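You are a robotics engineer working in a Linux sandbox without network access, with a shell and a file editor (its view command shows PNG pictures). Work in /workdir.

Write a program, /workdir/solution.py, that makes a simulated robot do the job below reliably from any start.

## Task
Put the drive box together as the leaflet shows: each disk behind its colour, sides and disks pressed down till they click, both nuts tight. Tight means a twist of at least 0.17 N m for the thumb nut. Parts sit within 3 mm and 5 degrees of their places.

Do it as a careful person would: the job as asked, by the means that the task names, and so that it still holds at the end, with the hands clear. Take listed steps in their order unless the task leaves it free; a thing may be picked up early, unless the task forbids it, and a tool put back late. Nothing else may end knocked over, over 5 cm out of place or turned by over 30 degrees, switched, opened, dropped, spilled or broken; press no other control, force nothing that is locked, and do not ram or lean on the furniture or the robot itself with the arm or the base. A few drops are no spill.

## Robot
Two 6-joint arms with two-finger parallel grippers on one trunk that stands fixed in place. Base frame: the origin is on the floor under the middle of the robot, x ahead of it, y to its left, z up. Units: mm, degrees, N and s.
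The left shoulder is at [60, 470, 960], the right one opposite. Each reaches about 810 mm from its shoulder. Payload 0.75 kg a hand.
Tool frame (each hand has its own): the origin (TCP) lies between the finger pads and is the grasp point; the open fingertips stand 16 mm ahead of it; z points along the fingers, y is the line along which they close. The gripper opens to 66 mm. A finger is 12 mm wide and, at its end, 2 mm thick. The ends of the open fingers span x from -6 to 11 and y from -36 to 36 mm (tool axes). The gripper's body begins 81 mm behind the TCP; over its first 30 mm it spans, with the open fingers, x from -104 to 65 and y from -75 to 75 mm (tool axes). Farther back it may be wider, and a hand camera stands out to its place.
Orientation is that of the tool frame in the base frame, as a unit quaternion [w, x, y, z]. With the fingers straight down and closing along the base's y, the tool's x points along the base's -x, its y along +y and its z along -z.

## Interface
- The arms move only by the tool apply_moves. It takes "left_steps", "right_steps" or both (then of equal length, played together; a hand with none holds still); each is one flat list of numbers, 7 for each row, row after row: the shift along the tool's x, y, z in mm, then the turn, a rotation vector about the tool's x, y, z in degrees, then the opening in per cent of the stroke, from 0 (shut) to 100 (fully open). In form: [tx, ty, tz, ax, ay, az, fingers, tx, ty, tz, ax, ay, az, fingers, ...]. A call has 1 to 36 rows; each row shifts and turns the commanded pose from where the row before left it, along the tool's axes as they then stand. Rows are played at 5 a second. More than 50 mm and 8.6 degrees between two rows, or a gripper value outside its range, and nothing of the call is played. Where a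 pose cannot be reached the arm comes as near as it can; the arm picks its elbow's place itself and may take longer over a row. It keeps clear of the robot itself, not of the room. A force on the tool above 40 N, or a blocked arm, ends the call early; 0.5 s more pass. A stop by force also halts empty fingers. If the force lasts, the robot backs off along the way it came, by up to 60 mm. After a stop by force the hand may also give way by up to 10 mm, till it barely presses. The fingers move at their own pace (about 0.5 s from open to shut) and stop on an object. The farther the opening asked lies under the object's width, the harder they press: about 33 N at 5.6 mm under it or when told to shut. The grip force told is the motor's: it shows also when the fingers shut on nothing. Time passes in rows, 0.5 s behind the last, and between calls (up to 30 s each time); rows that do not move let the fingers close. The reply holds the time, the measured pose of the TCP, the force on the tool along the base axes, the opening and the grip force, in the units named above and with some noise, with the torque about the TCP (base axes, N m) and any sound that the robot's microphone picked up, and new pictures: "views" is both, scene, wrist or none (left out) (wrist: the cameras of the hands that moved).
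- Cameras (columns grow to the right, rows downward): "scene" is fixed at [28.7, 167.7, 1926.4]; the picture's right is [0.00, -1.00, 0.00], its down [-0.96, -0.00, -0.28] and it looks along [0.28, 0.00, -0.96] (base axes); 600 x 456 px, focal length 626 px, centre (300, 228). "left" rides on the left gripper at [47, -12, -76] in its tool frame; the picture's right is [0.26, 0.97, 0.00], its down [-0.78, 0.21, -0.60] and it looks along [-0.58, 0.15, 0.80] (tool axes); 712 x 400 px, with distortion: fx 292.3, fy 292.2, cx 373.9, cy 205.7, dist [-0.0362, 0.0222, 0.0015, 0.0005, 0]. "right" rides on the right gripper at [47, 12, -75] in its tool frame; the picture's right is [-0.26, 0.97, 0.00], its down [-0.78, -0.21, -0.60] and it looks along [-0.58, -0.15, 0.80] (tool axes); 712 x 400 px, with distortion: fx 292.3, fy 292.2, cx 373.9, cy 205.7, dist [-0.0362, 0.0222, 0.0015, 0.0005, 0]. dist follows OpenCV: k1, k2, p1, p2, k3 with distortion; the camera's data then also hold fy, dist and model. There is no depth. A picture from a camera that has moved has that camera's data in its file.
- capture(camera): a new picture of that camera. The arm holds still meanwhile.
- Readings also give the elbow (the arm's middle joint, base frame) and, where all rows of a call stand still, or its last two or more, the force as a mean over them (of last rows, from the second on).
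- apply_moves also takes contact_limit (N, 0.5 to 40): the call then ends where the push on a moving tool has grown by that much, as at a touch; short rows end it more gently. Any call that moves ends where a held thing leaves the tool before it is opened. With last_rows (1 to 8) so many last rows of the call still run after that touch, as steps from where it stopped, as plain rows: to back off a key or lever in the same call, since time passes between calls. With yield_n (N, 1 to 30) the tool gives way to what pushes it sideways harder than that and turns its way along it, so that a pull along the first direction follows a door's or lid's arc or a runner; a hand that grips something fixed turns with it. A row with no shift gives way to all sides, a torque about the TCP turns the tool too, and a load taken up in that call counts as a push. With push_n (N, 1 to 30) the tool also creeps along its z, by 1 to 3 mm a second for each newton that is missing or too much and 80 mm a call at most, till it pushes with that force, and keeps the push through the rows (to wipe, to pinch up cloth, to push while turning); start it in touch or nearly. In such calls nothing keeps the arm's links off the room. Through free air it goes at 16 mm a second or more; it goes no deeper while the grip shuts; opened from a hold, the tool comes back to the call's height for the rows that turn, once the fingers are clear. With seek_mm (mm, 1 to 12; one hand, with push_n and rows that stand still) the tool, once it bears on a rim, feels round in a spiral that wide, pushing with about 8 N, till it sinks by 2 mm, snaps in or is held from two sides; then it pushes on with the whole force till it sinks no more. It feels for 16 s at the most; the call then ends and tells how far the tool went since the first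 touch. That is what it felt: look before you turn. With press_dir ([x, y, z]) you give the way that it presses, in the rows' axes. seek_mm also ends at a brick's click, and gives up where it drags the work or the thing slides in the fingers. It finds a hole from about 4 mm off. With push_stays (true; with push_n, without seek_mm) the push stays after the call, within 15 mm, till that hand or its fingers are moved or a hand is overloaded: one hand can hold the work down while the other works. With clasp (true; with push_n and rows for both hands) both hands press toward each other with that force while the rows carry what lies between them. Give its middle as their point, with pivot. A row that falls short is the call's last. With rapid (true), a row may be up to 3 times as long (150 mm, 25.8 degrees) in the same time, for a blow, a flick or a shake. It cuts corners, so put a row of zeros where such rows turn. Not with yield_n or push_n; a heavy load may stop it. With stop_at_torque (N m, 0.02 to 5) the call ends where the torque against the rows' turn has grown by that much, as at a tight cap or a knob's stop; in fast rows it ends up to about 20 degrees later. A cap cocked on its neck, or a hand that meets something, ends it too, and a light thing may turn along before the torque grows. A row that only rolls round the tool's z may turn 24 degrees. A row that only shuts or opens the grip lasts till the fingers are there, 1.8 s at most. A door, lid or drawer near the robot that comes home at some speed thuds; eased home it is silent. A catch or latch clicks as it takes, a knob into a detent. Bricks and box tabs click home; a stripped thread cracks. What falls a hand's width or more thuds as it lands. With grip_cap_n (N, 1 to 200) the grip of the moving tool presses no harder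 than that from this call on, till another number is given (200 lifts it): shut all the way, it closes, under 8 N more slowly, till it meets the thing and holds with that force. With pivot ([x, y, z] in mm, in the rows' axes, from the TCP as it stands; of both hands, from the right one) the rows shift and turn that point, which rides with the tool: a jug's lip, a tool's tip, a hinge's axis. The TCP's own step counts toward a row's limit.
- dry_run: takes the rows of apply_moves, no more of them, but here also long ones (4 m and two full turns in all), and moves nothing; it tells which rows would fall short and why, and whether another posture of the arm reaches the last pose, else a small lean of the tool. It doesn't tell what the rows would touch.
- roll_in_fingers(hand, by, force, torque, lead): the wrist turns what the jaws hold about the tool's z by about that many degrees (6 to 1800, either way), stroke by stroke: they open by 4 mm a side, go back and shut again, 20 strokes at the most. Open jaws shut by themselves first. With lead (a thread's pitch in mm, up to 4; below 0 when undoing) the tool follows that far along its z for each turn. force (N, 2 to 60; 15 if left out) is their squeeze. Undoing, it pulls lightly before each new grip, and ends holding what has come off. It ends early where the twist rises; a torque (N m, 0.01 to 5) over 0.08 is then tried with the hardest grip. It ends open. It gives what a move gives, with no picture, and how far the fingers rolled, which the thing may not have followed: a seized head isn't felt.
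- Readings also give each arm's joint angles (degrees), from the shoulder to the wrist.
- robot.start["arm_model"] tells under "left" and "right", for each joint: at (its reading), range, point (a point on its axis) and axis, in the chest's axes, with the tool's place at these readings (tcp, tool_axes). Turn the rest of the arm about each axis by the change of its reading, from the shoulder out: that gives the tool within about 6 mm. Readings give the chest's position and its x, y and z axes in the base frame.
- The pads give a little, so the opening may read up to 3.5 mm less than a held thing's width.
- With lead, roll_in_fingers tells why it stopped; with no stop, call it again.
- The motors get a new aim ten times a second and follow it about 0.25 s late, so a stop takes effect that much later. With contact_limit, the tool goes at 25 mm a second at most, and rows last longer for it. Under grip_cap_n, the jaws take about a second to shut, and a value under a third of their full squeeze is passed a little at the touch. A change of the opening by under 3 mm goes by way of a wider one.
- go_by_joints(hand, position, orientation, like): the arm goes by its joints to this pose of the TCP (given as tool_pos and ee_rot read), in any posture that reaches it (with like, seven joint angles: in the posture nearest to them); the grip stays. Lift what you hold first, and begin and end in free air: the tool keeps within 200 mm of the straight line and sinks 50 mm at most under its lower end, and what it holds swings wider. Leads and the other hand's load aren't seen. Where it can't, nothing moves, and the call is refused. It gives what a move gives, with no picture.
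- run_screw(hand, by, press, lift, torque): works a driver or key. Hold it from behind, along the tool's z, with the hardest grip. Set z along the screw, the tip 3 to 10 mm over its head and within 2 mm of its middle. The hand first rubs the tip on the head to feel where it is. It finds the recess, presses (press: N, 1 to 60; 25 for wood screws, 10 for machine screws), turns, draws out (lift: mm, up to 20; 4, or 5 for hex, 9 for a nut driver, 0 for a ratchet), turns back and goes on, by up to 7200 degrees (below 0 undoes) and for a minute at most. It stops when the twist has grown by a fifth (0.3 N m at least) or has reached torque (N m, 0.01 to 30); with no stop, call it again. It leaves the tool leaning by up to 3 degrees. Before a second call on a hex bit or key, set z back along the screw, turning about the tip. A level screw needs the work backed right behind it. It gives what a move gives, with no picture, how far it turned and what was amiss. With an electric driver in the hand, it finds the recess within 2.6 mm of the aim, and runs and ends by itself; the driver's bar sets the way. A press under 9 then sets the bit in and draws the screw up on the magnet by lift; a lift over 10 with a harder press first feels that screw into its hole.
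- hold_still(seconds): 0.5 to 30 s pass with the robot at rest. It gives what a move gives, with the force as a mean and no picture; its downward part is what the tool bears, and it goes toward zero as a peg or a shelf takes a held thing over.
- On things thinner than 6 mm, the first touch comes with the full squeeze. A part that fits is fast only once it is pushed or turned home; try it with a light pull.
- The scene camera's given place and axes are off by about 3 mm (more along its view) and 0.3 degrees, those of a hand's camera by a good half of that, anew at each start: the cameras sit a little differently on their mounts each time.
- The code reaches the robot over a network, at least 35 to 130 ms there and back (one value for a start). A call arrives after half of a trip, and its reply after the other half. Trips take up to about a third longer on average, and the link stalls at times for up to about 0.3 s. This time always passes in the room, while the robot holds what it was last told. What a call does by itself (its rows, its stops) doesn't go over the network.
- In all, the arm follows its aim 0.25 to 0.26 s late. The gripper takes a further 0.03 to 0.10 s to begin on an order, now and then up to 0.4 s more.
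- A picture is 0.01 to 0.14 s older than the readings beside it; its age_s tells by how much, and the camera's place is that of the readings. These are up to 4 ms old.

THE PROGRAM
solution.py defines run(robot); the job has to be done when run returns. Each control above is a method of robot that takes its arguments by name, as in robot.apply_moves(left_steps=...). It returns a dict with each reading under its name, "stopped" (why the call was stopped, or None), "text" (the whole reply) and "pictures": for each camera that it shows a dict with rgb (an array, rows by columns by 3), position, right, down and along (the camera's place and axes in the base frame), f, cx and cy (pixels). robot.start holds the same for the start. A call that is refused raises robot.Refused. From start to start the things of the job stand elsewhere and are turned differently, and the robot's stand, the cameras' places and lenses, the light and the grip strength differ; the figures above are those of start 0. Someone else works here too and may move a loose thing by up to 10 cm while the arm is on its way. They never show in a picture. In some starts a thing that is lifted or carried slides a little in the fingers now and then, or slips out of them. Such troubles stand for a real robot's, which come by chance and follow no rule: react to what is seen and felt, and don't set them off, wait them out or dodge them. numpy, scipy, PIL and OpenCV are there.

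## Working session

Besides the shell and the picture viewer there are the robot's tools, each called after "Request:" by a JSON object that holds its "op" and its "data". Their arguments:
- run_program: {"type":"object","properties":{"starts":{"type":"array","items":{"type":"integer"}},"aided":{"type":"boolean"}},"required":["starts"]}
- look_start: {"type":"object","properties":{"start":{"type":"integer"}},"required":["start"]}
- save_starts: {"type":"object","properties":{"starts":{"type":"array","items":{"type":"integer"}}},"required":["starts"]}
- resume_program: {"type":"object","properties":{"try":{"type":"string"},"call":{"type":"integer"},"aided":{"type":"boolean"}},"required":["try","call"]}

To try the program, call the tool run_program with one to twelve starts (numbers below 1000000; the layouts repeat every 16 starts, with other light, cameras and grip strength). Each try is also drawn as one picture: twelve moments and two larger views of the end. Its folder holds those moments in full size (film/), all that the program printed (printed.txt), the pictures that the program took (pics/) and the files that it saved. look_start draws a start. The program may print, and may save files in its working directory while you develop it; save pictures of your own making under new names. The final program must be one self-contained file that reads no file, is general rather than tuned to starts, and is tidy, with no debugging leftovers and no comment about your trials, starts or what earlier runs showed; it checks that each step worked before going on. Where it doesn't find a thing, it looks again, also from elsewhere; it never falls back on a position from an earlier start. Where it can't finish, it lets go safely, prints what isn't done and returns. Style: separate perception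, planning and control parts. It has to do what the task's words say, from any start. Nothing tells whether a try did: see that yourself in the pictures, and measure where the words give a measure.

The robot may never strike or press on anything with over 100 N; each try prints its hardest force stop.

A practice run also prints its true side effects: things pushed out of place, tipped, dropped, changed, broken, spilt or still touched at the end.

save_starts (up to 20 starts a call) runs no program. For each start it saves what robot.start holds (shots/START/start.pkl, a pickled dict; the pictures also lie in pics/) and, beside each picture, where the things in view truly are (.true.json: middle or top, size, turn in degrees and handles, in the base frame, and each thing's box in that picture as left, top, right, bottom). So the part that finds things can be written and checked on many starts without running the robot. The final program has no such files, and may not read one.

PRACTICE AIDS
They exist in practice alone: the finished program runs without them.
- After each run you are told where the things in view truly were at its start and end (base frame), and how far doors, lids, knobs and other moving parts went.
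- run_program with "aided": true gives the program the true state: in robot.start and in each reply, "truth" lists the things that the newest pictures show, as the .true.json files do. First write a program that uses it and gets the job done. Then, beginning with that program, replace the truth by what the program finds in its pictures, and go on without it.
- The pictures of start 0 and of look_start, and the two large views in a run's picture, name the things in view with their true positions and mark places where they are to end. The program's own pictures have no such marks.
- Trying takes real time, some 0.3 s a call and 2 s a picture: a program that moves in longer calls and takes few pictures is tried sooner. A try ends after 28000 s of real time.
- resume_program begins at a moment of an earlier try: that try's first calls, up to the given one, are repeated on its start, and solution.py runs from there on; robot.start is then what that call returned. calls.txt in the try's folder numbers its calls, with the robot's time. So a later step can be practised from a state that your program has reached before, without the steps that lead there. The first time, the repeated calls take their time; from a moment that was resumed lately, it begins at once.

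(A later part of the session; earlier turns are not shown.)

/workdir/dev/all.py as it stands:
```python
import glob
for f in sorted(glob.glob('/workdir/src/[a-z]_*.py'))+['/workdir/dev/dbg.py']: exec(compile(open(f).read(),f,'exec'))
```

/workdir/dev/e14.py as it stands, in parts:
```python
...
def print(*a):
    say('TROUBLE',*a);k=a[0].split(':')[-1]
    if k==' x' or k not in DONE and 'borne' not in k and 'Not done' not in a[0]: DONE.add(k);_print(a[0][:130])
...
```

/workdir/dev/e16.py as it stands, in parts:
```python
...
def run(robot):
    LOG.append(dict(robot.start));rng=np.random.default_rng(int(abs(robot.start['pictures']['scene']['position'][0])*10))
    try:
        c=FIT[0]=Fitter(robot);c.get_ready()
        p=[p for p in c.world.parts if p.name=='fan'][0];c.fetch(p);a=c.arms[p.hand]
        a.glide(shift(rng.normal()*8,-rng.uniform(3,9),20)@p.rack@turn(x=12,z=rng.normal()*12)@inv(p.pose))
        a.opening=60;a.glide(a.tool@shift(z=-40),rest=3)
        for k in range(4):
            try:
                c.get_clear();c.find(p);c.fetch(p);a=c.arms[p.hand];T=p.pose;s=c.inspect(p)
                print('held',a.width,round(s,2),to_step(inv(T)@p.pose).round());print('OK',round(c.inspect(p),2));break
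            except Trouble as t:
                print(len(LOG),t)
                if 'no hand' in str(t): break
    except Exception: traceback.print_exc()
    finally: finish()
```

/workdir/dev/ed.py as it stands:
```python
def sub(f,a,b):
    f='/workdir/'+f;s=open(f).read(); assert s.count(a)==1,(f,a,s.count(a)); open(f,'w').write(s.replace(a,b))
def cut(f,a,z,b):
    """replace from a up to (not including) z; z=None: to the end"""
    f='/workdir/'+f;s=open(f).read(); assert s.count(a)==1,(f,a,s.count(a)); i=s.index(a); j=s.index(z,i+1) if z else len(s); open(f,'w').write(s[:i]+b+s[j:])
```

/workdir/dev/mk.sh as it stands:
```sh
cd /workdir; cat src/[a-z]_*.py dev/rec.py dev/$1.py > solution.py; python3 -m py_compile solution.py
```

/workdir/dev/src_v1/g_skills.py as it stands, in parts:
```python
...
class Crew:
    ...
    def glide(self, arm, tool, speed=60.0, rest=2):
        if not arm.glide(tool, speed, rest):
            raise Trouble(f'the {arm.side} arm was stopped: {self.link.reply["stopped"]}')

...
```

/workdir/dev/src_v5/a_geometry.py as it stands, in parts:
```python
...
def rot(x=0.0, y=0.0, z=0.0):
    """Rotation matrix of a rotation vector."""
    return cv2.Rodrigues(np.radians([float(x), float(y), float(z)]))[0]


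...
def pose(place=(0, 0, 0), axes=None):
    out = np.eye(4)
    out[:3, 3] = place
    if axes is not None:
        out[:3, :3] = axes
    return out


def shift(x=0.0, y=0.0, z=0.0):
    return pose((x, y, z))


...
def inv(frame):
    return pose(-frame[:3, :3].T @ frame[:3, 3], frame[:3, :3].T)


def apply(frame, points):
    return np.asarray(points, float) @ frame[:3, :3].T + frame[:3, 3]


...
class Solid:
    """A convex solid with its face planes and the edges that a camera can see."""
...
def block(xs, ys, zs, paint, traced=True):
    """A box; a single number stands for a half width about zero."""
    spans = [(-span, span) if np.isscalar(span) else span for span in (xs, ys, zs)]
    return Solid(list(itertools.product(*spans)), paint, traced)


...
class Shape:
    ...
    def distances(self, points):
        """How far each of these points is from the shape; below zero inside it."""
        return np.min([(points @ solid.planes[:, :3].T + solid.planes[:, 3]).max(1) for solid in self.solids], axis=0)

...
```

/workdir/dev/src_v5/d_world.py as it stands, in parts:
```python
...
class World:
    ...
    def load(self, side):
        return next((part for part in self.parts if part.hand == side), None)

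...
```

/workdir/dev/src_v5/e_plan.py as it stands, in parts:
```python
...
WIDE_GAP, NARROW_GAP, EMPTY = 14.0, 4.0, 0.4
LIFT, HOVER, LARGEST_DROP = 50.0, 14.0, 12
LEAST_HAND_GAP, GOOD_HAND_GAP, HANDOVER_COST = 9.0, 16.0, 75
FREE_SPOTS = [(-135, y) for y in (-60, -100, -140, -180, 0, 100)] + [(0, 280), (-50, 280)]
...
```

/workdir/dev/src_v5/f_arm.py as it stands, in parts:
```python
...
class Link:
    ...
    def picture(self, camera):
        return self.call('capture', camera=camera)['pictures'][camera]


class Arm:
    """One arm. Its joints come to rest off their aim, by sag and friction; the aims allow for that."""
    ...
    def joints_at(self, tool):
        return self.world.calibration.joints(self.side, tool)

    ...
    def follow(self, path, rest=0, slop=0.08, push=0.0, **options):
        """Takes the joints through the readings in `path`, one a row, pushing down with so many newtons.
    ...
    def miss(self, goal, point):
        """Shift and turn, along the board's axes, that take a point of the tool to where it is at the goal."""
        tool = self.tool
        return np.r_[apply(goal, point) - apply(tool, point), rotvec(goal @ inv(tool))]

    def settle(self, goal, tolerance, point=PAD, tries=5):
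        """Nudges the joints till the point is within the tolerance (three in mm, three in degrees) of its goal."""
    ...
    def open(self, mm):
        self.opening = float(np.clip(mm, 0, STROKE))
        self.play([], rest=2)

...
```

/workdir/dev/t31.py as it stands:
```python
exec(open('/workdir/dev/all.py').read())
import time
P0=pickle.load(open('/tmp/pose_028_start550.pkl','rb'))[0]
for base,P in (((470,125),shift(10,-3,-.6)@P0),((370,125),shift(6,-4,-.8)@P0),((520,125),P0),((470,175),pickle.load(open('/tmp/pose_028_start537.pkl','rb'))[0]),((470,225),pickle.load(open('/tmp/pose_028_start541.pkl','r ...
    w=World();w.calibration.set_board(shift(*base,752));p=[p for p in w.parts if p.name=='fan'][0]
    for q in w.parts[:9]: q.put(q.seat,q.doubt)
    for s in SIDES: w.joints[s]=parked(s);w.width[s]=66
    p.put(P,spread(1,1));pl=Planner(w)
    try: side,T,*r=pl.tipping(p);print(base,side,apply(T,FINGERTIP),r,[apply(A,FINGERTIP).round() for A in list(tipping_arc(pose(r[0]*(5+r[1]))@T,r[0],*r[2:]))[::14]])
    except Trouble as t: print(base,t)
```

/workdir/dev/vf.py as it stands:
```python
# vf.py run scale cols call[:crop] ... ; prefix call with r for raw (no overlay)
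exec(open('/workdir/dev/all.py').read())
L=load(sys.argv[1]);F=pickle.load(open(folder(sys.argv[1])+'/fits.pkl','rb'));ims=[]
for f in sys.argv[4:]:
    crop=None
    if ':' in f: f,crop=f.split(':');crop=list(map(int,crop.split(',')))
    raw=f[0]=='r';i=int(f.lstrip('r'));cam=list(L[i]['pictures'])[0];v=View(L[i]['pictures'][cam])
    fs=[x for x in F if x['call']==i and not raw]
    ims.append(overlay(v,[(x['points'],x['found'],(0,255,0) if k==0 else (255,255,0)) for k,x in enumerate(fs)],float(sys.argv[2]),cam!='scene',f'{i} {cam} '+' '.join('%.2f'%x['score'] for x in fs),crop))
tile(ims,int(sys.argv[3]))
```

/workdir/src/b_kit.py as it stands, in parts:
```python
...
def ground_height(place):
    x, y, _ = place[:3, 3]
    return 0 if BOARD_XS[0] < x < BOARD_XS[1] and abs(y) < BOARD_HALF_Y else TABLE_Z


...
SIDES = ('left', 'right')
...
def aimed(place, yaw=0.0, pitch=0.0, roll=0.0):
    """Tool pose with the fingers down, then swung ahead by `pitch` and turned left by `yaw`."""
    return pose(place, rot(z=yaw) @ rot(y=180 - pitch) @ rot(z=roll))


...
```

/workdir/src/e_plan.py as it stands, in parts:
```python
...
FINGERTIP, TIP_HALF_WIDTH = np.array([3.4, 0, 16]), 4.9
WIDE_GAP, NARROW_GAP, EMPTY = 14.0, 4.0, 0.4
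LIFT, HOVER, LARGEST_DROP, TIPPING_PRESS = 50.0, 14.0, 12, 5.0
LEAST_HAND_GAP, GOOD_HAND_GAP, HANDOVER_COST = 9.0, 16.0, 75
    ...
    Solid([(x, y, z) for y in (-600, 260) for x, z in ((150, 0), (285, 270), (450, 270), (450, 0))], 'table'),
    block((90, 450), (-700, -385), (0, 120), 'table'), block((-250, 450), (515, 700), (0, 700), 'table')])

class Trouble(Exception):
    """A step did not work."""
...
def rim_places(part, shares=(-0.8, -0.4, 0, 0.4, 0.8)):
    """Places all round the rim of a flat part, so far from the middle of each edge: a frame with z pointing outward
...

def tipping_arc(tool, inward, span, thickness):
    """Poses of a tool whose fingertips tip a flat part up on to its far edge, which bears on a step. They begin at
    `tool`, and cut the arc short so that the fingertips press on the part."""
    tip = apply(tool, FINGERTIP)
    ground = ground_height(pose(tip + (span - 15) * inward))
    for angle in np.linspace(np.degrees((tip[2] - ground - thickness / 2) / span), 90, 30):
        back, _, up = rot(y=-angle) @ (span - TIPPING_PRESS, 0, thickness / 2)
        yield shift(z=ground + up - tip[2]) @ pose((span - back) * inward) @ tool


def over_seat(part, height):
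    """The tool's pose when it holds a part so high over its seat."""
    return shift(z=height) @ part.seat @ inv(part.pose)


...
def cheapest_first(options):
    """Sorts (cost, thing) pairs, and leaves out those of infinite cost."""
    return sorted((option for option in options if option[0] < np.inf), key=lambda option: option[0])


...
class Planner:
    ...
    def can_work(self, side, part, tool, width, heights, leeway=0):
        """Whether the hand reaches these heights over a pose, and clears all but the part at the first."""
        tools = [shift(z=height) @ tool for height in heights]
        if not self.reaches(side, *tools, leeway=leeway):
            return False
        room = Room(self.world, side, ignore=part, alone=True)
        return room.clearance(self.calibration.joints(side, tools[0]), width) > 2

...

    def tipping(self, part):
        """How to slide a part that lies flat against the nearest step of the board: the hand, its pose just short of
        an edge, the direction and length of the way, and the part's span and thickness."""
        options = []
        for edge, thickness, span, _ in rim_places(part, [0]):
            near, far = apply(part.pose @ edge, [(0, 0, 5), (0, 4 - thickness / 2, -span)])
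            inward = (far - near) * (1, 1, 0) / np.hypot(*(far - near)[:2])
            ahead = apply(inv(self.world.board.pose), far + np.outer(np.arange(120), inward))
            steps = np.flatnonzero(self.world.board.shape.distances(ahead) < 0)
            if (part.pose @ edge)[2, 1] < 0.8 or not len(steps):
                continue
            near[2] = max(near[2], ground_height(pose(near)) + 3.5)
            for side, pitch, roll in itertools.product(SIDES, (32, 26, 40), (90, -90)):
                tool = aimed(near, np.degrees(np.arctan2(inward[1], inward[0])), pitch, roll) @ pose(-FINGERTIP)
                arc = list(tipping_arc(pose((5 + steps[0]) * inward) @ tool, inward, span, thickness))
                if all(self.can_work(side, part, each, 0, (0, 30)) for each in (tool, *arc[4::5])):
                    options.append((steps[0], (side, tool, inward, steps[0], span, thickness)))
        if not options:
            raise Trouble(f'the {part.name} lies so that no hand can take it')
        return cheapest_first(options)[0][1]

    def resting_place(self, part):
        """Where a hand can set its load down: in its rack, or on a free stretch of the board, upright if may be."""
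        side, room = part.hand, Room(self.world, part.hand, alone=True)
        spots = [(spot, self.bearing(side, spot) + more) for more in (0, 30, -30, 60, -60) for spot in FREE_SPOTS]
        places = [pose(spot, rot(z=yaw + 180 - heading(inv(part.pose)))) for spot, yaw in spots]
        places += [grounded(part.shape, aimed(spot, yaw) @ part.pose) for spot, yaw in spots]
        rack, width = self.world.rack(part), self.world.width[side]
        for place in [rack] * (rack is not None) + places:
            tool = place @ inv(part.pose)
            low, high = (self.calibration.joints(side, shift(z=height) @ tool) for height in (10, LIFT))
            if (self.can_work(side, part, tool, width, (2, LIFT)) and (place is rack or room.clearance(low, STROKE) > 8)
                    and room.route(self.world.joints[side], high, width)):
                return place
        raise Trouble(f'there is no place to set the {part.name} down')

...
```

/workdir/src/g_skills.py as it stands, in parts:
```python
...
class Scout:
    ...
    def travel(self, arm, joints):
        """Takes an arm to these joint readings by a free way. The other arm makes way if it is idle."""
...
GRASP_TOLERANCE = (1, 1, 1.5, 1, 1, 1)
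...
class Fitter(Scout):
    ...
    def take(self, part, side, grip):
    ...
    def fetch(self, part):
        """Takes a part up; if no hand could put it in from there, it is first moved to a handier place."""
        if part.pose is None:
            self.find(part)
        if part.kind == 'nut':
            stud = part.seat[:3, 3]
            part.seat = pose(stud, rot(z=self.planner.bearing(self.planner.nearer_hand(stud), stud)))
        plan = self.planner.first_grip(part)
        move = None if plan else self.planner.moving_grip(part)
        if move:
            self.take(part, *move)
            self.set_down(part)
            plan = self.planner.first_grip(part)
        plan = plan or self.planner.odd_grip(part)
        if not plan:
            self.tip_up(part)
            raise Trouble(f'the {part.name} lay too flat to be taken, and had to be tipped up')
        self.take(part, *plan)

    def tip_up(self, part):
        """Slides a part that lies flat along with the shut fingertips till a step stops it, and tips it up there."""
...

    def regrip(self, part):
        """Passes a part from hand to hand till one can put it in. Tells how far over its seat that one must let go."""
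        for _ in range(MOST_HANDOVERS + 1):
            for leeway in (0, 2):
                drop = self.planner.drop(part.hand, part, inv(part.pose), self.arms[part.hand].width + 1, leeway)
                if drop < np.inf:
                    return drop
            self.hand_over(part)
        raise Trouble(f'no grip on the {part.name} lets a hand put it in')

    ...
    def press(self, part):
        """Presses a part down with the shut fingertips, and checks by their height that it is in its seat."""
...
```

```bash
cd /workdir; python3 - <<'E'
exec(open('/workdir/dev/ed.py').read())
cut('src/e_plan.py','def tipping_arc','def over_seat','''def tipping_arc(tool, inward, span, thickness):
    """Poses of a tool whose fingertips tip a flat part up on to its far edge, which bears on a step. They begin at
    `tool`, and cut the arc short so that the fingertips press on the part."""
    tip = apply(tool, FINGERTIP)
    height = tip[2] - ground_height(pose(tip + (span - 15) * inward))
    for angle in np.linspace((height - thickness / 2) / span, np.pi / 2, 30):
        cos_sin = np.array([np.cos(angle), np.sin(angle)])
        back, up = (span - TIPPING_PRESS) * cos_sin + thickness / 2 * cos_sin[::-1]
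        yield shift(z=up - height) @ pose((span - back) * inward) @ tool


''')
sub('src/e_plan.py',"    block((90, 450), (-700, -385), (0, 120), 'table'), ","    Solid([(x, y, z) for y in (-700, -385) for x, z in ((95, 0), (135, 120), (450, 120), (450, 0))], 'table'),\n    ")
cut('src/e_plan.py','    def tipping(','    def resting_place','''    def shoving(self, part):
        """How to slide a part that lies flat against a step of the board, or up on to the board's edge: the hand, its
        pose just short of the part, the direction and length of its way, and the part's span and thickness."""
        options, board = [], self.world.board
        for edge, thickness, span, _ in rim_places(part, [0]):
            if (part.pose @ edge)[2, 1] < 0.8:
                continue
            near, far = apply(part.pose @ edge, [(0, 0, 5), (0, 4 - thickness / 2, -span)])
            near[2] = max(near[2], ground_height(pose(near)) + 3.5)
            inward = (far - near) * (1, 1, 0) / np.hypot(*(far - near)[:2])
            ahead = np.outer(np.arange(120), inward)
            grounds = [ground_height(pose(middle)) for middle in (near + far) / 2 + ahead]
            ways = [*np.flatnonzero(board.shape.distances(apply(inv(board.pose), far + ahead)) < 0) + 30,
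                    *np.flatnonzero(np.diff(grounds) > 0) + 14]
            for side, pitch, roll in itertools.product(SIDES * bool(ways), (32, 26, 40), (90, -90)):
                tool = aimed(near, np.degrees(np.arctan2(inward[1], inward[0])), pitch, roll) @ pose(-FINGERTIP)
                arc = list(tipping_arc(pose((min(ways) - 25) * inward) @ tool, inward, span, thickness))
                if all(self.can_work(side, part, each, 0, (0, 30)) for each in (tool, *arc[9::5])):
                    options.append((min(ways), (side, tool, inward, min(ways), span, thickness)))
        if not options:
            raise Trouble(f'the {part.name} lies so that no hand can take it')
        return cheapest_first(options)[0][1]

''')
cut('src/g_skills.py','            self.tip_up(part)','    def regrip','''            self.shove(part)
            raise Trouble(f'the {part.name} lay too flat to be taken, and had to be shoved')
        self.take(part, *plan)

    def shove(self, part):
        """Slides a part that lies flat along with the shut fingertips. If a step stops it, they tip it up there."""
        side, tool, inward, way, span, thickness = self.planner.shoving(part)
        arm, away = self.arms[side], pose(-30 * tool[:3, 2])
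        arm.opening = 0
        self.travel(arm, arm.joints_at(shift(z=30) @ tool))
        arm.glide(tool, 30)
        arm.settle(tool, GRASP_TOLERANCE, FINGERTIP)
        part.fallen = True
        for mm in np.linspace(8, way, way // 4):
            arm.glide(pose(mm * inward) @ tool, 20)
            short = arm.miss(pose(mm * inward) @ tool, FINGERTIP)[:3] @ inward
            if short > 3.5:
                arc = tipping_arc(pose((mm - short) * inward) @ tool, inward, span, thickness)
                arm.follow([arm.joints_at(each) for each in arc], rest=2)
                away = shift(z=30)
                break
        arm.glide(away @ arm.tool, 20)

''')
sub('dev/t31.py','pl.tipping','pl.shoving')
E
python3 dev/t31.py; sh dev/mk.sh e16
```

```text
(470, 125) right [ -34.74 -412.53   -6.11] [array([-0.,  1.,  0.]), np.int64(35), np.float64(100.0), np.float64(14.5)] [array([ -35., -366.,   -5.]), array([ -35., -350.,   66.]), array([ -35., -285.,   95.])]
(370, 125) right [ -38.74 -413.53   -6.31] [array([-0.,  1.,  0.]), np.int64(36), np.float64(100.0), np.float64(14.5)] [array([ -39., -366.,   -6.]), array([ -39., -351.,   66.]), array([ -39., -285.,   95.])]
(520, 125) right [ -44.74 -409.53   -5.51] [array([-0.,  1.,  0.]), np.int64(32), np.float64(100.0), np.float64(14.5)] [array([ -45., -366.,   -5.]), array([ -45., -350.,   66.]), array([ -45., -285.,   95.])]
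(470, 175) the fan lies so that no hand can take it
(470, 225) right [ -39.19 -410.19   -2.68] [array([0.38, 0.93, 0.  ]), np.int64(53), np.float64(69.7), np.float64(14.5)] [array([ -15., -350.,   -2.]), array([ -12., -343.,   47.]), array([   5., -302.,   65.])]
```

Request:
{"op": "run_program", "data": {"starts": [2,9,11], "aided": true}}

```text
start 2: the program ran to its end; ended at 203 s after 95 calls; force stops 0; side effects: store fan is still touched; picture: runs/031_start2/film.png
truly, at the start (base frame, mm): backplane board middle [350.0, 125.0, 764.0], turned -90.0 degrees; fan cassette middle [430.0, -161.0, 802.0], turned -90.0 degrees; dust filter middle [430.0, -101.0, 802.0], turned -90.0 degrees; controller card middle [430.0, -47.0, 802.0], turned -90.0 degrees; drive box lid middle [524.0, 484.0, 761.0], turned -105.0 degrees; front side panel middle [465.0, 327.0, 807.0], turned 0.0 degrees; rear side panel middle [465.0, 278.0, 807.0], turned 0.0 degrees; red disk drive middle [550.0, -119.0, 805.0], turned -90.0 degrees; yellow disk drive middle [550.0, -35.0, 805.0], turned -90.0 degrees; green disk drive middle [550.0, -161.0, 805.0], turned -90.0 degrees; blue disk drive middle [550.0, -77.0, 805.0], turned -90.0 degrees; thumb nut middle [332.0, -61.0, 760.0], turned -56.0 degrees; thumb nut middle [333.0, -134.0, 760.0], turned 150.0 degrees; drive box base middle [470.0, 125.0, 821.0], turned -90.0 degrees; blue job board middle [455.0, 125.0, 762.0], turned -90.0 degrees
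truly, at the end (base frame, mm): fan cassette middle [461.0, -212.0, 839.0], turned 148.0 degrees; dust filter middle [430.0, -101.0, 802.0], turned -90.0 degrees; controller card middle [430.0, -47.0, 802.0], turned -90.0 degrees; drive box lid middle [524.0, 484.0, 761.0], turned -105.0 degrees; front side panel middle [465.0, 327.0, 807.0], turned 0.0 degrees; rear side panel middle [465.0, 278.0, 807.0], turned 0.0 degrees; red disk drive middle [550.0, -119.0, 805.0], turned -90.0 degrees; yellow disk drive middle [550.0, -35.0, 805.0], turned -90.0 degrees; green disk drive middle [550.0, -161.0, 805.0], turned -90.0 degrees; blue disk drive middle [550.0, -77.0, 805.0], turned -90.0 degrees; thumb nut middle [332.0, -61.0, 760.0], turned -56.0 degrees; thumb nut middle [333.0, -134.0, 760.0], turned 150.0 degrees; drive box base middle [470.0, 125.0, 821.0], turned -90.0 degrees; blue job board middle [455.0, 125.0, 762.0], turned -90.0 degrees; blue staff t-shirt middle [677.0, -366.0, 784.0], its own corners (two of the hem, then the upper outer ends) [[583.0, -373.0, 743.0], [687.0, -347.0, 742.0], [596.0, -494.0, 752.0], [608.0, -306.0, 741.0]], the middle of its top edge [787.0, -397.0, 745.0], 12% lying open; drive box leaflet middle [767.0, 58.0, 873.0], turned -95.0 degrees
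TAKE 33 right Grip 50 15.0 [ -40. -286.   50.] 90
TAKE 85 right RimGrip -25 29.5 [ -10. -342.   11.] 162
held 14.6 0.69 [-10.   5. -14.   2.   6.   4.]
OK 0.73

start 9: the program ran to its end; ended at 547 s after 238 calls; force stops 0; side effects: none; picture: runs/031_start9/film.png
truly, at the start (base frame, mm): backplane board middle [350.0, 175.0, 764.0], turned -90.0 degrees; fan cassette middle [430.0, -111.0, 802.0], turned -90.0 degrees; dust filter middle [430.0, -51.0, 802.0], turned -90.0 degrees; controller card middle [430.0, 3.0, 802.0], turned -90.0 degrees; drive box lid middle [434.0, 545.0, 759.0], turned -20.0 degrees; front side panel middle [465.0, 377.0, 807.0], turned 0.0 degrees; rear side panel middle [465.0, 328.0, 807.0], turned 0.0 degrees; red disk drive middle [550.0, -69.0, 805.0], turned -90.0 degrees; yellow disk drive middle [550.0, 15.0, 805.0], turned -90.0 degrees; green disk drive middle [550.0, -111.0, 805.0], turned -90.0 degrees; blue disk drive middle [550.0, -27.0, 805.0], turned -90.0 degrees; thumb nut middle [340.0, 0.0, 760.0], turned -90.0 degrees; thumb nut middle [354.0, -66.0, 760.0], turned 29.0 degrees; drive box base middle [470.0, 175.0, 821.0], turned -90.0 degrees; blue job board middle [455.0, 175.0, 762.0], turned -90.0 degrees; drive box leaflet middle [747.0, 146.0, 873.0], turned -91.0 degrees
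truly, at the end (base frame, mm): backplane board middle [350.0, 175.0, 764.0], turned -90.0 degrees; fan cassette middle [379.0, -200.0, 747.0], turned 111.0 degrees; dust filter middle [430.0, -51.0, 802.0], turned -90.0 degrees; controller card middle [430.0, 3.0, 802.0], turned -90.0 degrees; drive box lid middle [434.0, 545.0, 759.0], turned -20.0 degrees; front side panel middle [465.0, 377.0, 807.0], turned 0.0 degrees; rear side panel middle [465.0, 328.0, 807.0], turned 0.0 degrees; red disk drive middle [550.0, -69.0, 805.0], turned -90.0 degrees; yellow disk drive middle [550.0, 15.0, 805.0], turned -90.0 degrees; green disk drive middle [550.0, -111.0, 805.0], turned -90.0 degrees; blue disk drive middle [550.0, -27.0, 805.0], turned -90.0 degrees; thumb nut middle [354.0, -66.0, 760.0], turned 29.0 degrees; drive box base middle [470.0, 175.0, 821.0], turned -90.0 degrees; blue job board middle [455.0, 175.0, 762.0], turned -90.0 degrees; blue staff t-shirt middle [677.0, -316.0, 784.0], its own corners (two of the hem, then the upper outer ends) [[583.0, -323.0, 743.0], [687.0, -297.0, 742.0], [596.0, -444.0, 752.0], [608.0, -256.0, 741.0]], the middle of its top edge [787.0, -347.0, 745.0], 12% lying open
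TAKE 33 right Grip 65 15.0 [ -40. -286.   50.] 90
104 the fan lay too flat to be taken, and had to be shoved
150 the fan lay too flat to be taken, and had to be shoved
194 the fan lay too flat to be taken, and had to be shoved
239 the fan lay too flat to be taken, and had to be shoved

start 11: the program ran to its end; ended at 565 s after 246 calls; force stops 0; side effects: none; picture: runs/031_start11/film.png
truly, at the start (base frame, mm): backplane board middle [250.0, 125.0, 764.0], turned -90.0 degrees; fan cassette middle [330.0, -161.0, 802.0], turned -90.0 degrees; dust filter middle [330.0, -101.0, 802.0], turned -90.0 degrees; controller card middle [330.0, -47.0, 802.0], turned -90.0 degrees; drive box lid middle [301.0, 470.0, 762.0], turned -9.0 degrees; front side panel middle [365.0, 327.0, 807.0], turned 0.0 degrees; rear side panel middle [365.0, 278.0, 807.0], turned 0.0 degrees; red disk drive middle [450.0, -119.0, 805.0], turned -90.0 degrees; yellow disk drive middle [450.0, -35.0, 805.0], turned -90.0 degrees; green disk drive middle [450.0, -161.0, 805.0], turned -90.0 degrees; blue disk drive middle [450.0, -77.0, 805.0], turned -90.0 degrees; thumb nut middle [249.0, -66.0, 760.0], turned 61.0 degrees; thumb nut middle [240.0, -120.0, 760.0], turned -90.0 degrees; drive box base middle [370.0, 125.0, 821.0], turned -90.0 degrees; blue job board middle [355.0, 125.0, 762.0], turned -90.0 degrees; drive box leaflet middle [657.0, 76.0, 873.0], turned -94.0 degrees
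truly, at the end (base frame, mm): backplane board middle [250.0, 125.0, 764.0], turned -90.0 degrees; fan cassette middle [342.0, -226.0, 757.0], turned 90.0 degrees; dust filter middle [330.0, -101.0, 802.0], turned -90.0 degrees; controller card middle [330.0, -48.0, 802.0], turned -90.0 degrees; drive box lid middle [301.0, 470.0, 762.0], turned -9.0 degrees; front side panel middle [365.0, 328.0, 807.0], turned 0.0 degrees; rear side panel middle [365.0, 278.0, 807.0], turned 0.0 degrees; red disk drive middle [450.0, -119.0, 805.0], turned -90.0 degrees; yellow disk drive middle [450.0, -35.0, 805.0], turned -90.0 degrees; green disk drive middle [450.0, -161.0, 805.0], turned -90.0 degrees; blue disk drive middle [450.0, -77.0, 805.0], turned -90.0 degrees; thumb nut middle [249.0, -66.0, 760.0], turned 61.0 degrees; thumb nut middle [240.0, -120.0, 760.0], turned -90.0 degrees; drive box base middle [370.0, 125.0, 821.0], turned -90.0 degrees; blue job board middle [355.0, 125.0, 762.0], turned -90.0 degrees; blue staff t-shirt middle [577.0, -366.0, 784.0], its own corners (two of the hem, then the upper outer ends) [[483.0, -373.0, 743.0], [587.0, -347.0, 742.0], [496.0, -494.0, 752.0], [508.0, -306.0, 741.0]], the middle of its top edge [687.0, -397.0, 745.0], 12% lying open
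TAKE 33 right Grip 37 15.0 [ -40. -286.   50.] 90
96 the fan lay too flat to be taken, and had to be shoved
145 the fan lay too flat to be taken, and had to be shoved
196 the fan lay too flat to be taken, and had to be shoved
247 the fan lay too flat to be taken, and had to be shoved
```

```bash
cd /workdir; for s in 11 9; do grep -E "LOCATED|w 0\.0" runs/031_start$s/trace.txt | cut -c1-75 | sed 's/Mz.*//' | head -36; done
```

```text
[9]  mv r tip [-38.6 -202.0 173.7] w 65.9 F [-4 -6 -1] 
[12]  mv r tip [-42.8 -182.8 150.0] w 65.9 F [5 7 -2] 
[27]  mv l tip [-29.1 76.7 196.2] w 65.9 F [-4 5 -1] 
[30]  mv l tip [-108.2 -21.6 144.3] w 65.9 F [2 -5 -2] 
[39]  mv r tip [-48.9 -286.0 84.2] w 14.1 F [0 2 1] 
[41]  mv r [-42.9 -214.5 -1.7 12.0 0.2 14.5] w 14.1 F [3 5 -3] 
[42]  mv r [-57.5 -226.4 34.4 12.2 0.4 14.4] w 59.8 F [4 4 -2] 
[45]  mv r [-58.2 -227.0 34.3 12.0 0.4 14.4] w 0.0 F [2 4 -1] 
[46]  mv r tip [-65.4 -322.0 188.5] w 0.0 F [0 0 -4] 
[47]  mv l tip [-66.2 414.1 263.2] w 65.9 F [0 0 -5] 
[52]  mv r tip [-65.4 -357.7 161.2] w 65.9 F [5 3 -1] 
[58]  mv r tip [-153.3 -387.7 204.1] w 65.9 F [2 4 1] 
[62]  mv r tip [-54.7 -482.7 140.0] w 65.9 F [1 0 2] 
[67]  mv r tip [-88.6 -487.8 139.5] w 65.9 F [5 0 -2] 
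[74]  mv r tip [-200.4 -263.7 172.6] w 65.9 F [0 -6 0] 
[83]  mv l tip [-97.5 -182.7 174.3] w 65.9 F [-4 9 -2] 
[84] LOCATED [(0.96 [-44.0 -364.0 4.0] 99) (0.26 [-197.0 -365.0 44.0] 91) (
[85]  mv r tip [-51.7 -418.0 25.5] w 0.0 F [1 0 3] 
[87]  mv r tip [-51.8 -418.6 -6.2] w 0.0 F [-2 0 3] 
[88]  mv r tip [-52.3 -417.9 -5.5] w 0.0 F [1 0 0] 
[89]  mv r tip [-51.1 -410.6 -4.3] w 0.0 F [-3 -2 0] 
[90]  mv r tip [-50.4 -406.4 -4.1] w 0.0 F [-3 -1 3] 
[91]  mv r tip [-50.7 -403.4 -4.4] w 0.0 F [-4 -2 3] 
[92]  mv r tip [-49.1 -400.6 -4.6] w 0.0 F [-2 -2 3] 
[93]  mv r tip [-47.0 -399.6 -6.5] w 0.0 F [-2 -5 4] 
[94]  mv r tip [-34.2 -308.3 93.9] w 0.0 F [-4 -3 1] 
[95]  mv r tip [-35.1 -309.4 123.4] w 0.0 F [1 1 -3] 
[97]  mv r tip [-34.8 -308.2 124.6] w 4.0 F [2 1 -2] 
[99]  mv l tip [-65.6 412.4 263.0] w 65.9 F [6 2 0] 
[104]  mv r tip [-63.8 -358.6 160.0] w 65.9 F [4 1 0] 
[107]  mv r tip [-122.5 -402.0 207.5] w 65.9 F [1 1 -5] 
[110]  mv r tip [-146.3 -425.9 203.8] w 65.9 F [3 4 0] 
[114]  mv r tip [-62.4 -531.5 140.1] w 65.9 F [1 0 2] 
[126]  mv r tip [-179.6 -294.1 171.2] w 65.9 F [-1 -5 -1] 
[136] LOCATED [(0.9 [-35.0 -348.0 6.0] 103) (0.11 [-192.0 -397.0 51.0] 89) 
[137]  mv r tip [-36.1 -400.7 24.6] w 0.0 F [0 -1 3] 
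[4]  mv l tip [-163.7 348.3 260.1] w 66.0 F [6 0 1] 
[6]  mv r tip [-124.3 -192.5 217.9] w 66.0 F [-1 -1 0] 
[12]  mv r tip [-43.1 -181.3 151.4] w 66.0 F [9 8 -1] 
[19]  mv r tip [-160.6 -644.5 260.5] w 66.0 F [5 0 1] 
[27]  mv l tip [-30.0 77.7 196.5] w 66.0 F [-7 4 -1] 
[39]  mv r tip [-61.7 -286.3 50.3] w 13.9 F [-2 -6 4] 
[40]  mv r [-40.1 -210.4 27.8 -0.0 -0.5 0.1] w 13.9 F [2 6 -6] 
[42]  mv r [-77.7 -215.4 15.7 12.1 0.1 -10.2] w 59.8 F [2 6 -5] 
[43]  mv l tip [-109.3 -20.8 147.7] w 66.0 F [1 -2 -1] 
[44]  mv l tip [-108.8 -19.2 196.8] w 66.0 F [0 -1 -5] 
[45]  mv r [-78.0 -216.5 16.0 12.1 0.0 -10.3] w 0.0 F [2 6 -6] 
[46]  mv r tip [-99.9 -299.9 138.2] w 0.0 F [3 4 -4] 
[47]  mv l tip [-164.6 358.6 263.2] w 66.0 F [4 1 0] 
[49]  mv r tip [-100.6 -300.7 178.5] w 66.0 F [1 -1 -5] 
[50]  mv r tip [-90.0 -318.2 177.9] w 66.0 F [1 1 -4] 
[53]  mv r tip [-70.8 -355.6 161.0] w 66.0 F [6 3 0] 
[56]  mv r tip [-155.2 -347.4 208.7] w 66.0 F [0 -1 -4] 
[59]  mv r tip [-178.5 -373.4 206.3] w 66.0 F [5 6 1] 
[63]  mv r tip [-84.6 -470.7 140.2] w 66.0 F [2 1 3] 
[66]  mv r tip [-81.4 -499.0 120.0] w 66.0 F [1 0 3] 
[68]  mv r tip [-119.6 -474.2 140.9] w 66.0 F [7 1 -2] 
[73]  mv r tip [-217.4 -281.9 160.2] w 66.0 F [0 0 -5] 
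[79]  mv l tip [-181.9 -167.8 139.9] w 66.0 F [-2 6 2] 
[85] LOCATED [(0.87 [-64.0 -423.0 -4.0] 90) (0.31 [-11.0 -193.0 46.0] 92) (
[86]  mv r tip [-51.2 -460.8 26.6] w 0.0 F [-6 -2 2] 
[88]  mv r tip [-50.0 -460.6 -4.3] w 0.0 F [-5 -2 3] 
[89]  mv r tip [-51.8 -454.1 -4.9] w 0.0 F [5 2 -2] 
[90]  mv r tip [-52.5 -450.5 -4.4] w 0.0 F [4 1 -3] 
[91]  mv r tip [-54.0 -446.6 -4.0] w 0.0 F [5 1 -4] 
[92]  mv r tip [-55.1 -442.8 -3.8] w 0.0 F [6 1 -5] 
[93]  mv r tip [-57.4 -438.8 -3.7] w 0.0 F [6 1 -4] 
[94]  mv r tip [-58.0 -434.9 -4.4] w 0.0 F [1 0 4] 
[95]  mv r tip [-61.1 -432.3 -5.8] w 0.0 F [6 0 -3] 
[96]  mv r tip [-61.8 -429.2 -4.9] w 0.0 F [0 -1 -5] 
[97]  mv r tip [-62.2 -425.0 -4.5] w 0.0 F [4 1 -4] 
[98]  mv r tip [-62.5 -421.8 -4.9] w 0.0 F [4 0 -1] 
```

```bash
cd /workdir; cp dev/e16.py dev/e17.py; cat >> dev/e17.py <<'E'
_fol=Arm.follow;ARC=[0];_arc=tipping_arc
def fol(a,path,*x,**k):
    if len(path)==30 and a.opening==0 and not a.world.load(a.side) and a.tool[2,3]<25:
        for i in range(0,30,3):
            _fol(a,path[i:i+3],rest=1);F=a.link.reply['right_contact_force'];a.link.picture(a.side)
            print(apply(a.tool,FINGERTIP).round(),a.miss(a.world.calibration.tool(a.side,path[i+2]),FINGERTIP)[:3].round(1),[(np.array(t['centre'])-(370,125,752),t['tilt'],t['yaw']) for t in a.link.reply['truth'] if 'fan' in t['name']])
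    else: _fol(a,path,*x,**k)
Arm.follow=fol
E
sed -i 's/range(4)/range(1)/' dev/e17.py; sh dev/mk.sh e17
```

```text
(no output)
```

Request:
{"op": "run_program", "data": {"starts": [11], "aided": true}}

```text
start 11: the program ran to its end; ended at 209 s after 111 calls; force stops 0; side effects: none; picture: runs/032_start11/film.png
truly, at the start (base frame, mm): backplane board middle [250.0, 125.0, 764.0], turned -90.0 degrees; fan cassette middle [330.0, -161.0, 802.0], turned -90.0 degrees; dust filter middle [330.0, -101.0, 802.0], turned -90.0 degrees; controller card middle [330.0, -47.0, 802.0], turned -90.0 degrees; drive box lid middle [301.0, 470.0, 762.0], turned -9.0 degrees; front side panel middle [365.0, 327.0, 807.0], turned 0.0 degrees; rear side panel middle [365.0, 278.0, 807.0], turned 0.0 degrees; red disk drive middle [450.0, -119.0, 805.0], turned -90.0 degrees; yellow disk drive middle [450.0, -35.0, 805.0], turned -90.0 degrees; green disk drive middle [450.0, -161.0, 805.0], turned -90.0 degrees; blue disk drive middle [450.0, -77.0, 805.0], turned -90.0 degrees; thumb nut middle [249.0, -66.0, 760.0], turned 61.0 degrees; thumb nut middle [240.0, -120.0, 760.0], turned -90.0 degrees; drive box base middle [370.0, 125.0, 821.0], turned -90.0 degrees; blue job board middle [355.0, 125.0, 762.0], turned -90.0 degrees; drive box leaflet middle [657.0, 76.0, 873.0], turned -94.0 degrees
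truly, at the end (base frame, mm): backplane board middle [250.0, 125.0, 764.0], turned -90.0 degrees; fan cassette middle [331.0, -224.0, 758.0], turned 90.0 degrees; dust filter middle [330.0, -101.0, 802.0], turned -90.0 degrees; controller card middle [330.0, -47.0, 802.0], turned -90.0 degrees; drive box lid middle [301.0, 470.0, 762.0], turned -9.0 degrees; front side panel middle [365.0, 327.0, 807.0], turned 0.0 degrees; rear side panel middle [365.0, 278.0, 807.0], turned 0.0 degrees; red disk drive middle [450.0, -119.0, 805.0], turned -90.0 degrees; yellow disk drive middle [450.0, -35.0, 805.0], turned -90.0 degrees; green disk drive middle [450.0, -161.0, 805.0], turned -90.0 degrees; blue disk drive middle [450.0, -77.0, 805.0], turned -90.0 degrees; thumb nut middle [249.0, -66.0, 760.0], turned 61.0 degrees; thumb nut middle [240.0, -120.0, 760.0], turned -90.0 degrees; drive box base middle [370.0, 125.0, 821.0], turned -90.0 degrees; blue job board middle [355.0, 125.0, 762.0], turned -90.0 degrees; blue staff t-shirt middle [577.0, -366.0, 784.0], its own corners (two of the hem, then the upper outer ends) [[483.0, -373.0, 743.0], [587.0, -347.0, 742.0], [496.0, -494.0, 752.0], [508.0, -306.0, 741.0]], the middle of its top edge [687.0, -397.0, 745.0], 12% lying open
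TAKE 33 right Grip 37 15.0 [ -40. -286.   50.] 90
[ -41. -398.    6.] [-3.2  5.5  0.9] [(array([ -39., -347.,   10.]), 94, 143.0)]
[ -42. -398.   23.] [-2.4  4.8  0.5] [(array([ -38., -347.,   15.]), 87, -156.0)]
[ -44. -391.   37.] [-0.2  0.7  1.8] [(array([ -39., -349.,    6.]), 102, 90.0)]
[ -45. -385.   52.] [1.1 1.4 1.3] [(array([ -39., -349.,    6.]), 102, 90.0)]
[ -43. -376.   67.] [ 0.3  0.  -0.6] [(array([ -39., -349.,    6.]), 102, 90.0)]
[ -43. -366.   77.] [0.7 1.2 0.6] [(array([ -39., -349.,    6.]), 102, 90.0)]
[ -42. -353.   85.] [0.9 1.1 0.4] [(array([ -39., -349.,    6.]), 102, 90.0)]
[ -40. -338.   92.] [ 0.   0.5 -0.5] [(array([ -39., -349.,    6.]), 102, 90.0)]
[ -40. -323.   95.] [ 0.4  1.1 -0.6] [(array([ -39., -349.,    6.]), 102, 90.0)]
[ -38. -305.   96.] [-0.3  0.  -0.6] [(array([ -39., -349.,    6.]), 102, 90.0)]
112 the fan lay too flat to be taken, and had to be shoved
```

```bash
cd /workdir; grep " mv r" runs/032_start11/trace.txt | tail -16 | head -10 | cut -c1-80; python3 dev/vf.py 032_start11 1.0 3 r92:170,0,570,300 r94:170,0,570,300 r96:170,0,570,300 2>&1 | tail -3
```

```text
[86]  mv r tip [-46.4 -412.0 -5.2] w 0.0 F [-3 -2 4] Mz 0.09 tw 0.05 g 21.0
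[87]  mv r tip [-45.9 -404.3 -6.5] w 0.0 F [-3 -2 3] Mz 0.08 tw 0.03 g 20.8
[88]  mv r tip [-46.2 -401.3 -5.8] w 0.0 F [1 0 -5] Mz 0.0 tw -0.01 g 20.9
[89]  mv r tip [-44.7 -398.8 -5.8] w 0.0 F [-2 -4 -1] Mz 0.11 tw 0.03 g 20.7
[90]  mv r tip [-42.4 -398.1 -5.6] w 0.0 F [-2 -6 2] Mz -0.02 tw -0.04 g 20.7
[91]  mv r tip [-40.9 -398.4 5.7] w 0.0 F [5 -1 -6] Mz -0.11 tw -0.03 g 21.5
[93]  mv r tip [-41.8 -397.7 22.6] w 0.0 F [4 -1 -6] Mz -0.12 tw -0.03 g 21.1
[95]  mv r tip [-43.8 -390.6 37.0] w 0.0 F [0 0 -5] Mz -0.13 tw -0.06 g 20.3
[97]  mv r tip [-44.7 -385.5 52.1] w 0.0 F [1 0 -5] Mz -0.16 tw -0.06 g 20.5
[99]  mv r tip [-43.3 -375.7 67.0] w 0.0 F [4 0 -4] Mz 0.13 tw 0.04 g 20.5
```

View /workdir/pics/a.png

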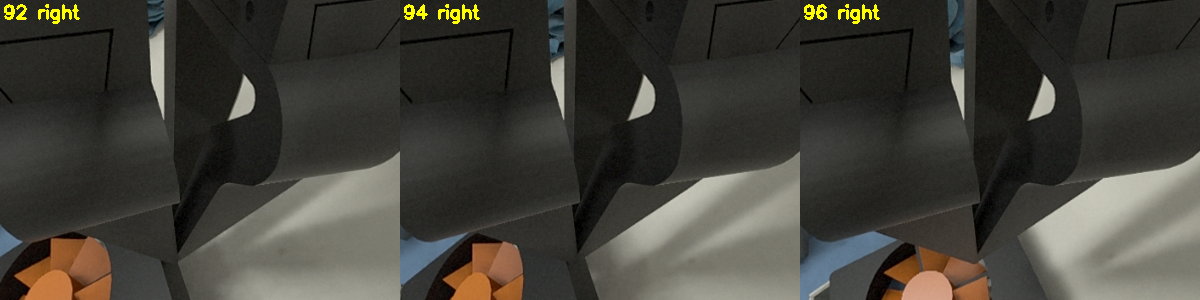

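```bash
cd /workdir; python3 - <<'E'
exec(open('/workdir/dev/ed.py').read())
sub('src/e_plan.py',"LARGEST_DROP, TIPPING_PRESS = 50.0, 14.0, 12, 5.0","LARGEST_DROP = 50.0, 14.0, 12\nSHOVING_WIDTH, TIPPING_PRESS = 40.0, 8.0")
sub('src/e_plan.py',"""                tool = aimed(near, np.degrees(np.arctan2(inward[1], inward[0])), pitch, roll) @ pose(-FINGERTIP)
""","""                lower_tip = FINGERTIP + (0, -np.sign(roll) * SHOVING_WIDTH / 2, 0)
                tool = aimed(near, np.degrees(np.arctan2(inward[1], inward[0])), pitch, roll) @ pose(-lower_tip)
""")
sub('src/e_plan.py',"each, 0, (0, 30))","each, SHOVING_WIDTH, (0, 30))")
sub('src/e_plan.py',"[(0, 0, 5), (0, 4 - thickness / 2, -span)])","[(0, 4 - thickness / 2, z) for z in (5, -span)])")
sub('src/e_plan.py',"ground_height(pose(near)) + 3.5)","ground_height(pose(near)) + 4)")
sub('src/g_skills.py',"""pose(-30 * tool[:3, 2])
        arm.opening = 0""","""pose(-30 * tool[:3, 2])
        arm.opening = SHOVING_WIDTH""")
sub('src/g_skills.py',"with the shut fingertips. If a step stops it, they tip it up there.","with a fingertip. If a step stops it, the finger tips it up there.")
sub('dev/e17.py',"a.opening==0 and not a.world.load(a.side) and a.tool[2,3]<25","a.opening==40")
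E
python3 -c "
exec(open('/workdir/dev/all.py').read())
for r in (90,-90): print(apply(aimed((0,0,0),0,32,r)@pose(-(FINGERTIP + (0, -np.sign(r) * 20, 0))),FINGERTIP))"
sh dev/mk.sh e17
```

```text
[16.96  0.   10.6 ]
[16.96 -0.   10.6 ]
```

```bash
cd /workdir; python3 - <<'E'
exec(open('/workdir/dev/ed.py').read())
cut('src/e_plan.py','def tipping_arc','def over_seat','''class Shove:
    """A way for one fingertip to slide a part that lies flat, from a point just short of its edge towards a point
    on its far edge, and to tip it up where a step stops that edge."""
    OPENING, SHORT, PRESS = 40.0, 5.0, 8.0

    def __init__(self, near, far, thickness, pitch=32, roll=90):
        self.tip = np.maximum(near, (-np.inf, -np.inf, ground_height(pose(near)) + 4))
        self.span, self.thickness = np.linalg.norm(far - near) - self.SHORT, thickness
        yaw = np.degrees(np.arctan2(*(far - near)[1::-1]))
        self.inward = rot(z=yaw)[:, 0]
        self.tool = aimed(self.tip, yaw, pitch, roll) @ shift(y=np.sign(roll) * self.OPENING / 2) @ pose(-FINGERTIP)

    def after(self, mm):
        return pose(mm * self.inward) @ self.tool

    def arc(self, mm):
        """The tool's poses for tipping the part up after it has come so far. They cut the arc short, so as to press."""
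        height = self.tip[2] - ground_height(pose(self.tip + (mm + self.span - 15) * self.inward))
        angles = np.linspace((height - self.thickness / 2) / self.span, np.pi / 2, 30)
        circle = np.c_[np.cos(angles), np.sin(angles)]
        return [shift(z=up - height) @ self.after(mm + self.span - back)
                for back, up in (self.span - self.PRESS) * circle + self.thickness / 2 * circle[:, ::-1]]


''')
sub('src/e_plan.py',"\nSHOVING_WIDTH, TIPPING_PRESS = 40.0, 8.0","")
cut('src/e_plan.py','    def shoving(','    def resting_place','''    def shoving(self, part):
        """A hand, a shove and its length, to get a part that lies flat against a step or up on to the board's edge."""
        options, board = [], self.world.board
        for edge, thickness, span, _ in rim_places(part, [0]):
            near, far = apply(part.pose @ edge, [(0, 4 - thickness / 2, z) for z in (Shove.SHORT, -span)])
            ahead = np.outer(np.arange(120), Shove(near, far, thickness).inward)
            grounds = [ground_height(pose(middle)) for middle in (near + far) / 2 + ahead]
            ways = [*np.flatnonzero(board.shape.distances(apply(inv(board.pose), far + ahead)) < 0) + 30,
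                    *np.flatnonzero(np.diff(grounds) > 0) + 14]
            if not ways or (part.pose @ edge)[2, 1] < 0.8:
                continue
            for side, pitch, roll in itertools.product(SIDES, (32, 26, 40), (90, -90)):
                shove = Shove(near, far, thickness, pitch, roll)
                tools = [shove.tool, *shove.arc(min(ways) - 25)[9::5]]
                if all(self.can_work(side, part, tool, shove.OPENING, (0, 30)) for tool in tools):
                    options.append((min(ways), (side, shove, min(ways))))
        if not options:
            raise Trouble(f'the {part.name} lies so that no hand can take it')
        return cheapest_first(options)[0][1]

''')
cut('src/g_skills.py','    def shove(','    def regrip','''    def shove(self, part):
        """Slides a part that lies flat along with a fingertip. If a step stops it, the finger tips it up there."""
        side, shove, way = self.planner.shoving(part)
        arm, away = self.arms[side], pose(-30 * shove.tool[:3, 2])
        arm.opening, part.fallen = shove.OPENING, True
        self.travel(arm, arm.joints_at(shift(z=30) @ shove.tool))
        arm.glide(shove.tool, 30)
        arm.settle(shove.tool, GRASP_TOLERANCE)
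        for mm in np.linspace(8, way, way // 4):
            arm.glide(shove.after(mm), 20)
            short = arm.miss(shove.after(mm), FINGERTIP)[:3] @ shove.inward
            if short > 4.5:
                arm.follow([arm.joints_at(tool) for tool in shove.arc(mm - short)], rest=2)
                away = shift(z=30)
                break
        arm.glide(away @ arm.tool, 20)

''')
E
sh dev/mk.sh e17
```

```text
(no output)
```

Request:
{"op": "run_program", "data": {"starts": [11], "aided": true}}

```text
start 11: the program crashed; ended at 0 s after 0 calls; force stops 0; side effects: none; picture: runs/033_start11/film.png
truly, at the start (base frame, mm): backplane board middle [250.0, 125.0, 764.0], turned -90.0 degrees; fan cassette middle [330.0, -161.0, 802.0], turned -90.0 degrees; dust filter middle [330.0, -101.0, 802.0], turned -90.0 degrees; controller card middle [330.0, -47.0, 802.0], turned -90.0 degrees; drive box lid middle [301.0, 470.0, 762.0], turned -9.0 degrees; front side panel middle [365.0, 327.0, 807.0], turned 0.0 degrees; rear side panel middle [365.0, 278.0, 807.0], turned 0.0 degrees; red disk drive middle [450.0, -119.0, 805.0], turned -90.0 degrees; yellow disk drive middle [450.0, -35.0, 805.0], turned -90.0 degrees; green disk drive middle [450.0, -161.0, 805.0], turned -90.0 degrees; blue disk drive middle [450.0, -77.0, 805.0], turned -90.0 degrees; thumb nut middle [249.0, -66.0, 760.0], turned 61.0 degrees; thumb nut middle [240.0, -120.0, 760.0], turned -90.0 degrees; drive box base middle [370.0, 125.0, 821.0], turned -90.0 degrees; blue job board middle [355.0, 125.0, 762.0], turned -90.0 degrees; drive box leaflet middle [657.0, 76.0, 873.0], turned -94.0 degrees
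truly, at the end (base frame, mm): backplane board middle [250.0, 125.0, 764.0], turned -90.0 degrees; fan cassette middle [330.0, -161.0, 802.0], turned -90.0 degrees; dust filter middle [330.0, -101.0, 802.0], turned -90.0 degrees; controller card middle [330.0, -47.0, 802.0], turned -90.0 degrees; drive box lid middle [301.0, 470.0, 762.0], turned -9.0 degrees; front side panel middle [365.0, 327.0, 807.0], turned 0.0 degrees; rear side panel middle [365.0, 278.0, 807.0], turned 0.0 degrees; red disk drive middle [450.0, -119.0, 805.0], turned -90.0 degrees; yellow disk drive middle [450.0, -35.0, 805.0], turned -90.0 degrees; green disk drive middle [450.0, -161.0, 805.0], turned -90.0 degrees; blue disk drive middle [450.0, -77.0, 805.0], turned -90.0 degrees; thumb nut middle [249.0, -66.0, 760.0], turned 61.0 degrees; thumb nut middle [240.0, -120.0, 760.0], turned -90.0 degrees; drive box base middle [370.0, 125.0, 821.0], turned -90.0 degrees; blue job board middle [355.0, 125.0, 762.0], turned -90.0 degrees; drive box leaflet middle [657.0, 76.0, 873.0], turned -94.0 degrees
Traceback (most recent call last):
  File "solution.py", line 2512, in <module>
    _fol=Arm.follow;ARC=[0];_arc=tipping_arc
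                                 ^^^^^^^^^^^
NameError: name 'tipping_arc' is not defined
```

```bash
cd /workdir; sed -i 's/;ARC=\[0\];_arc=tipping_arc//' dev/e17.py; sh dev/mk.sh e17; python3 -c "import runpy;runpy.run_path('solution.py')"
```

```text
(no output)
```

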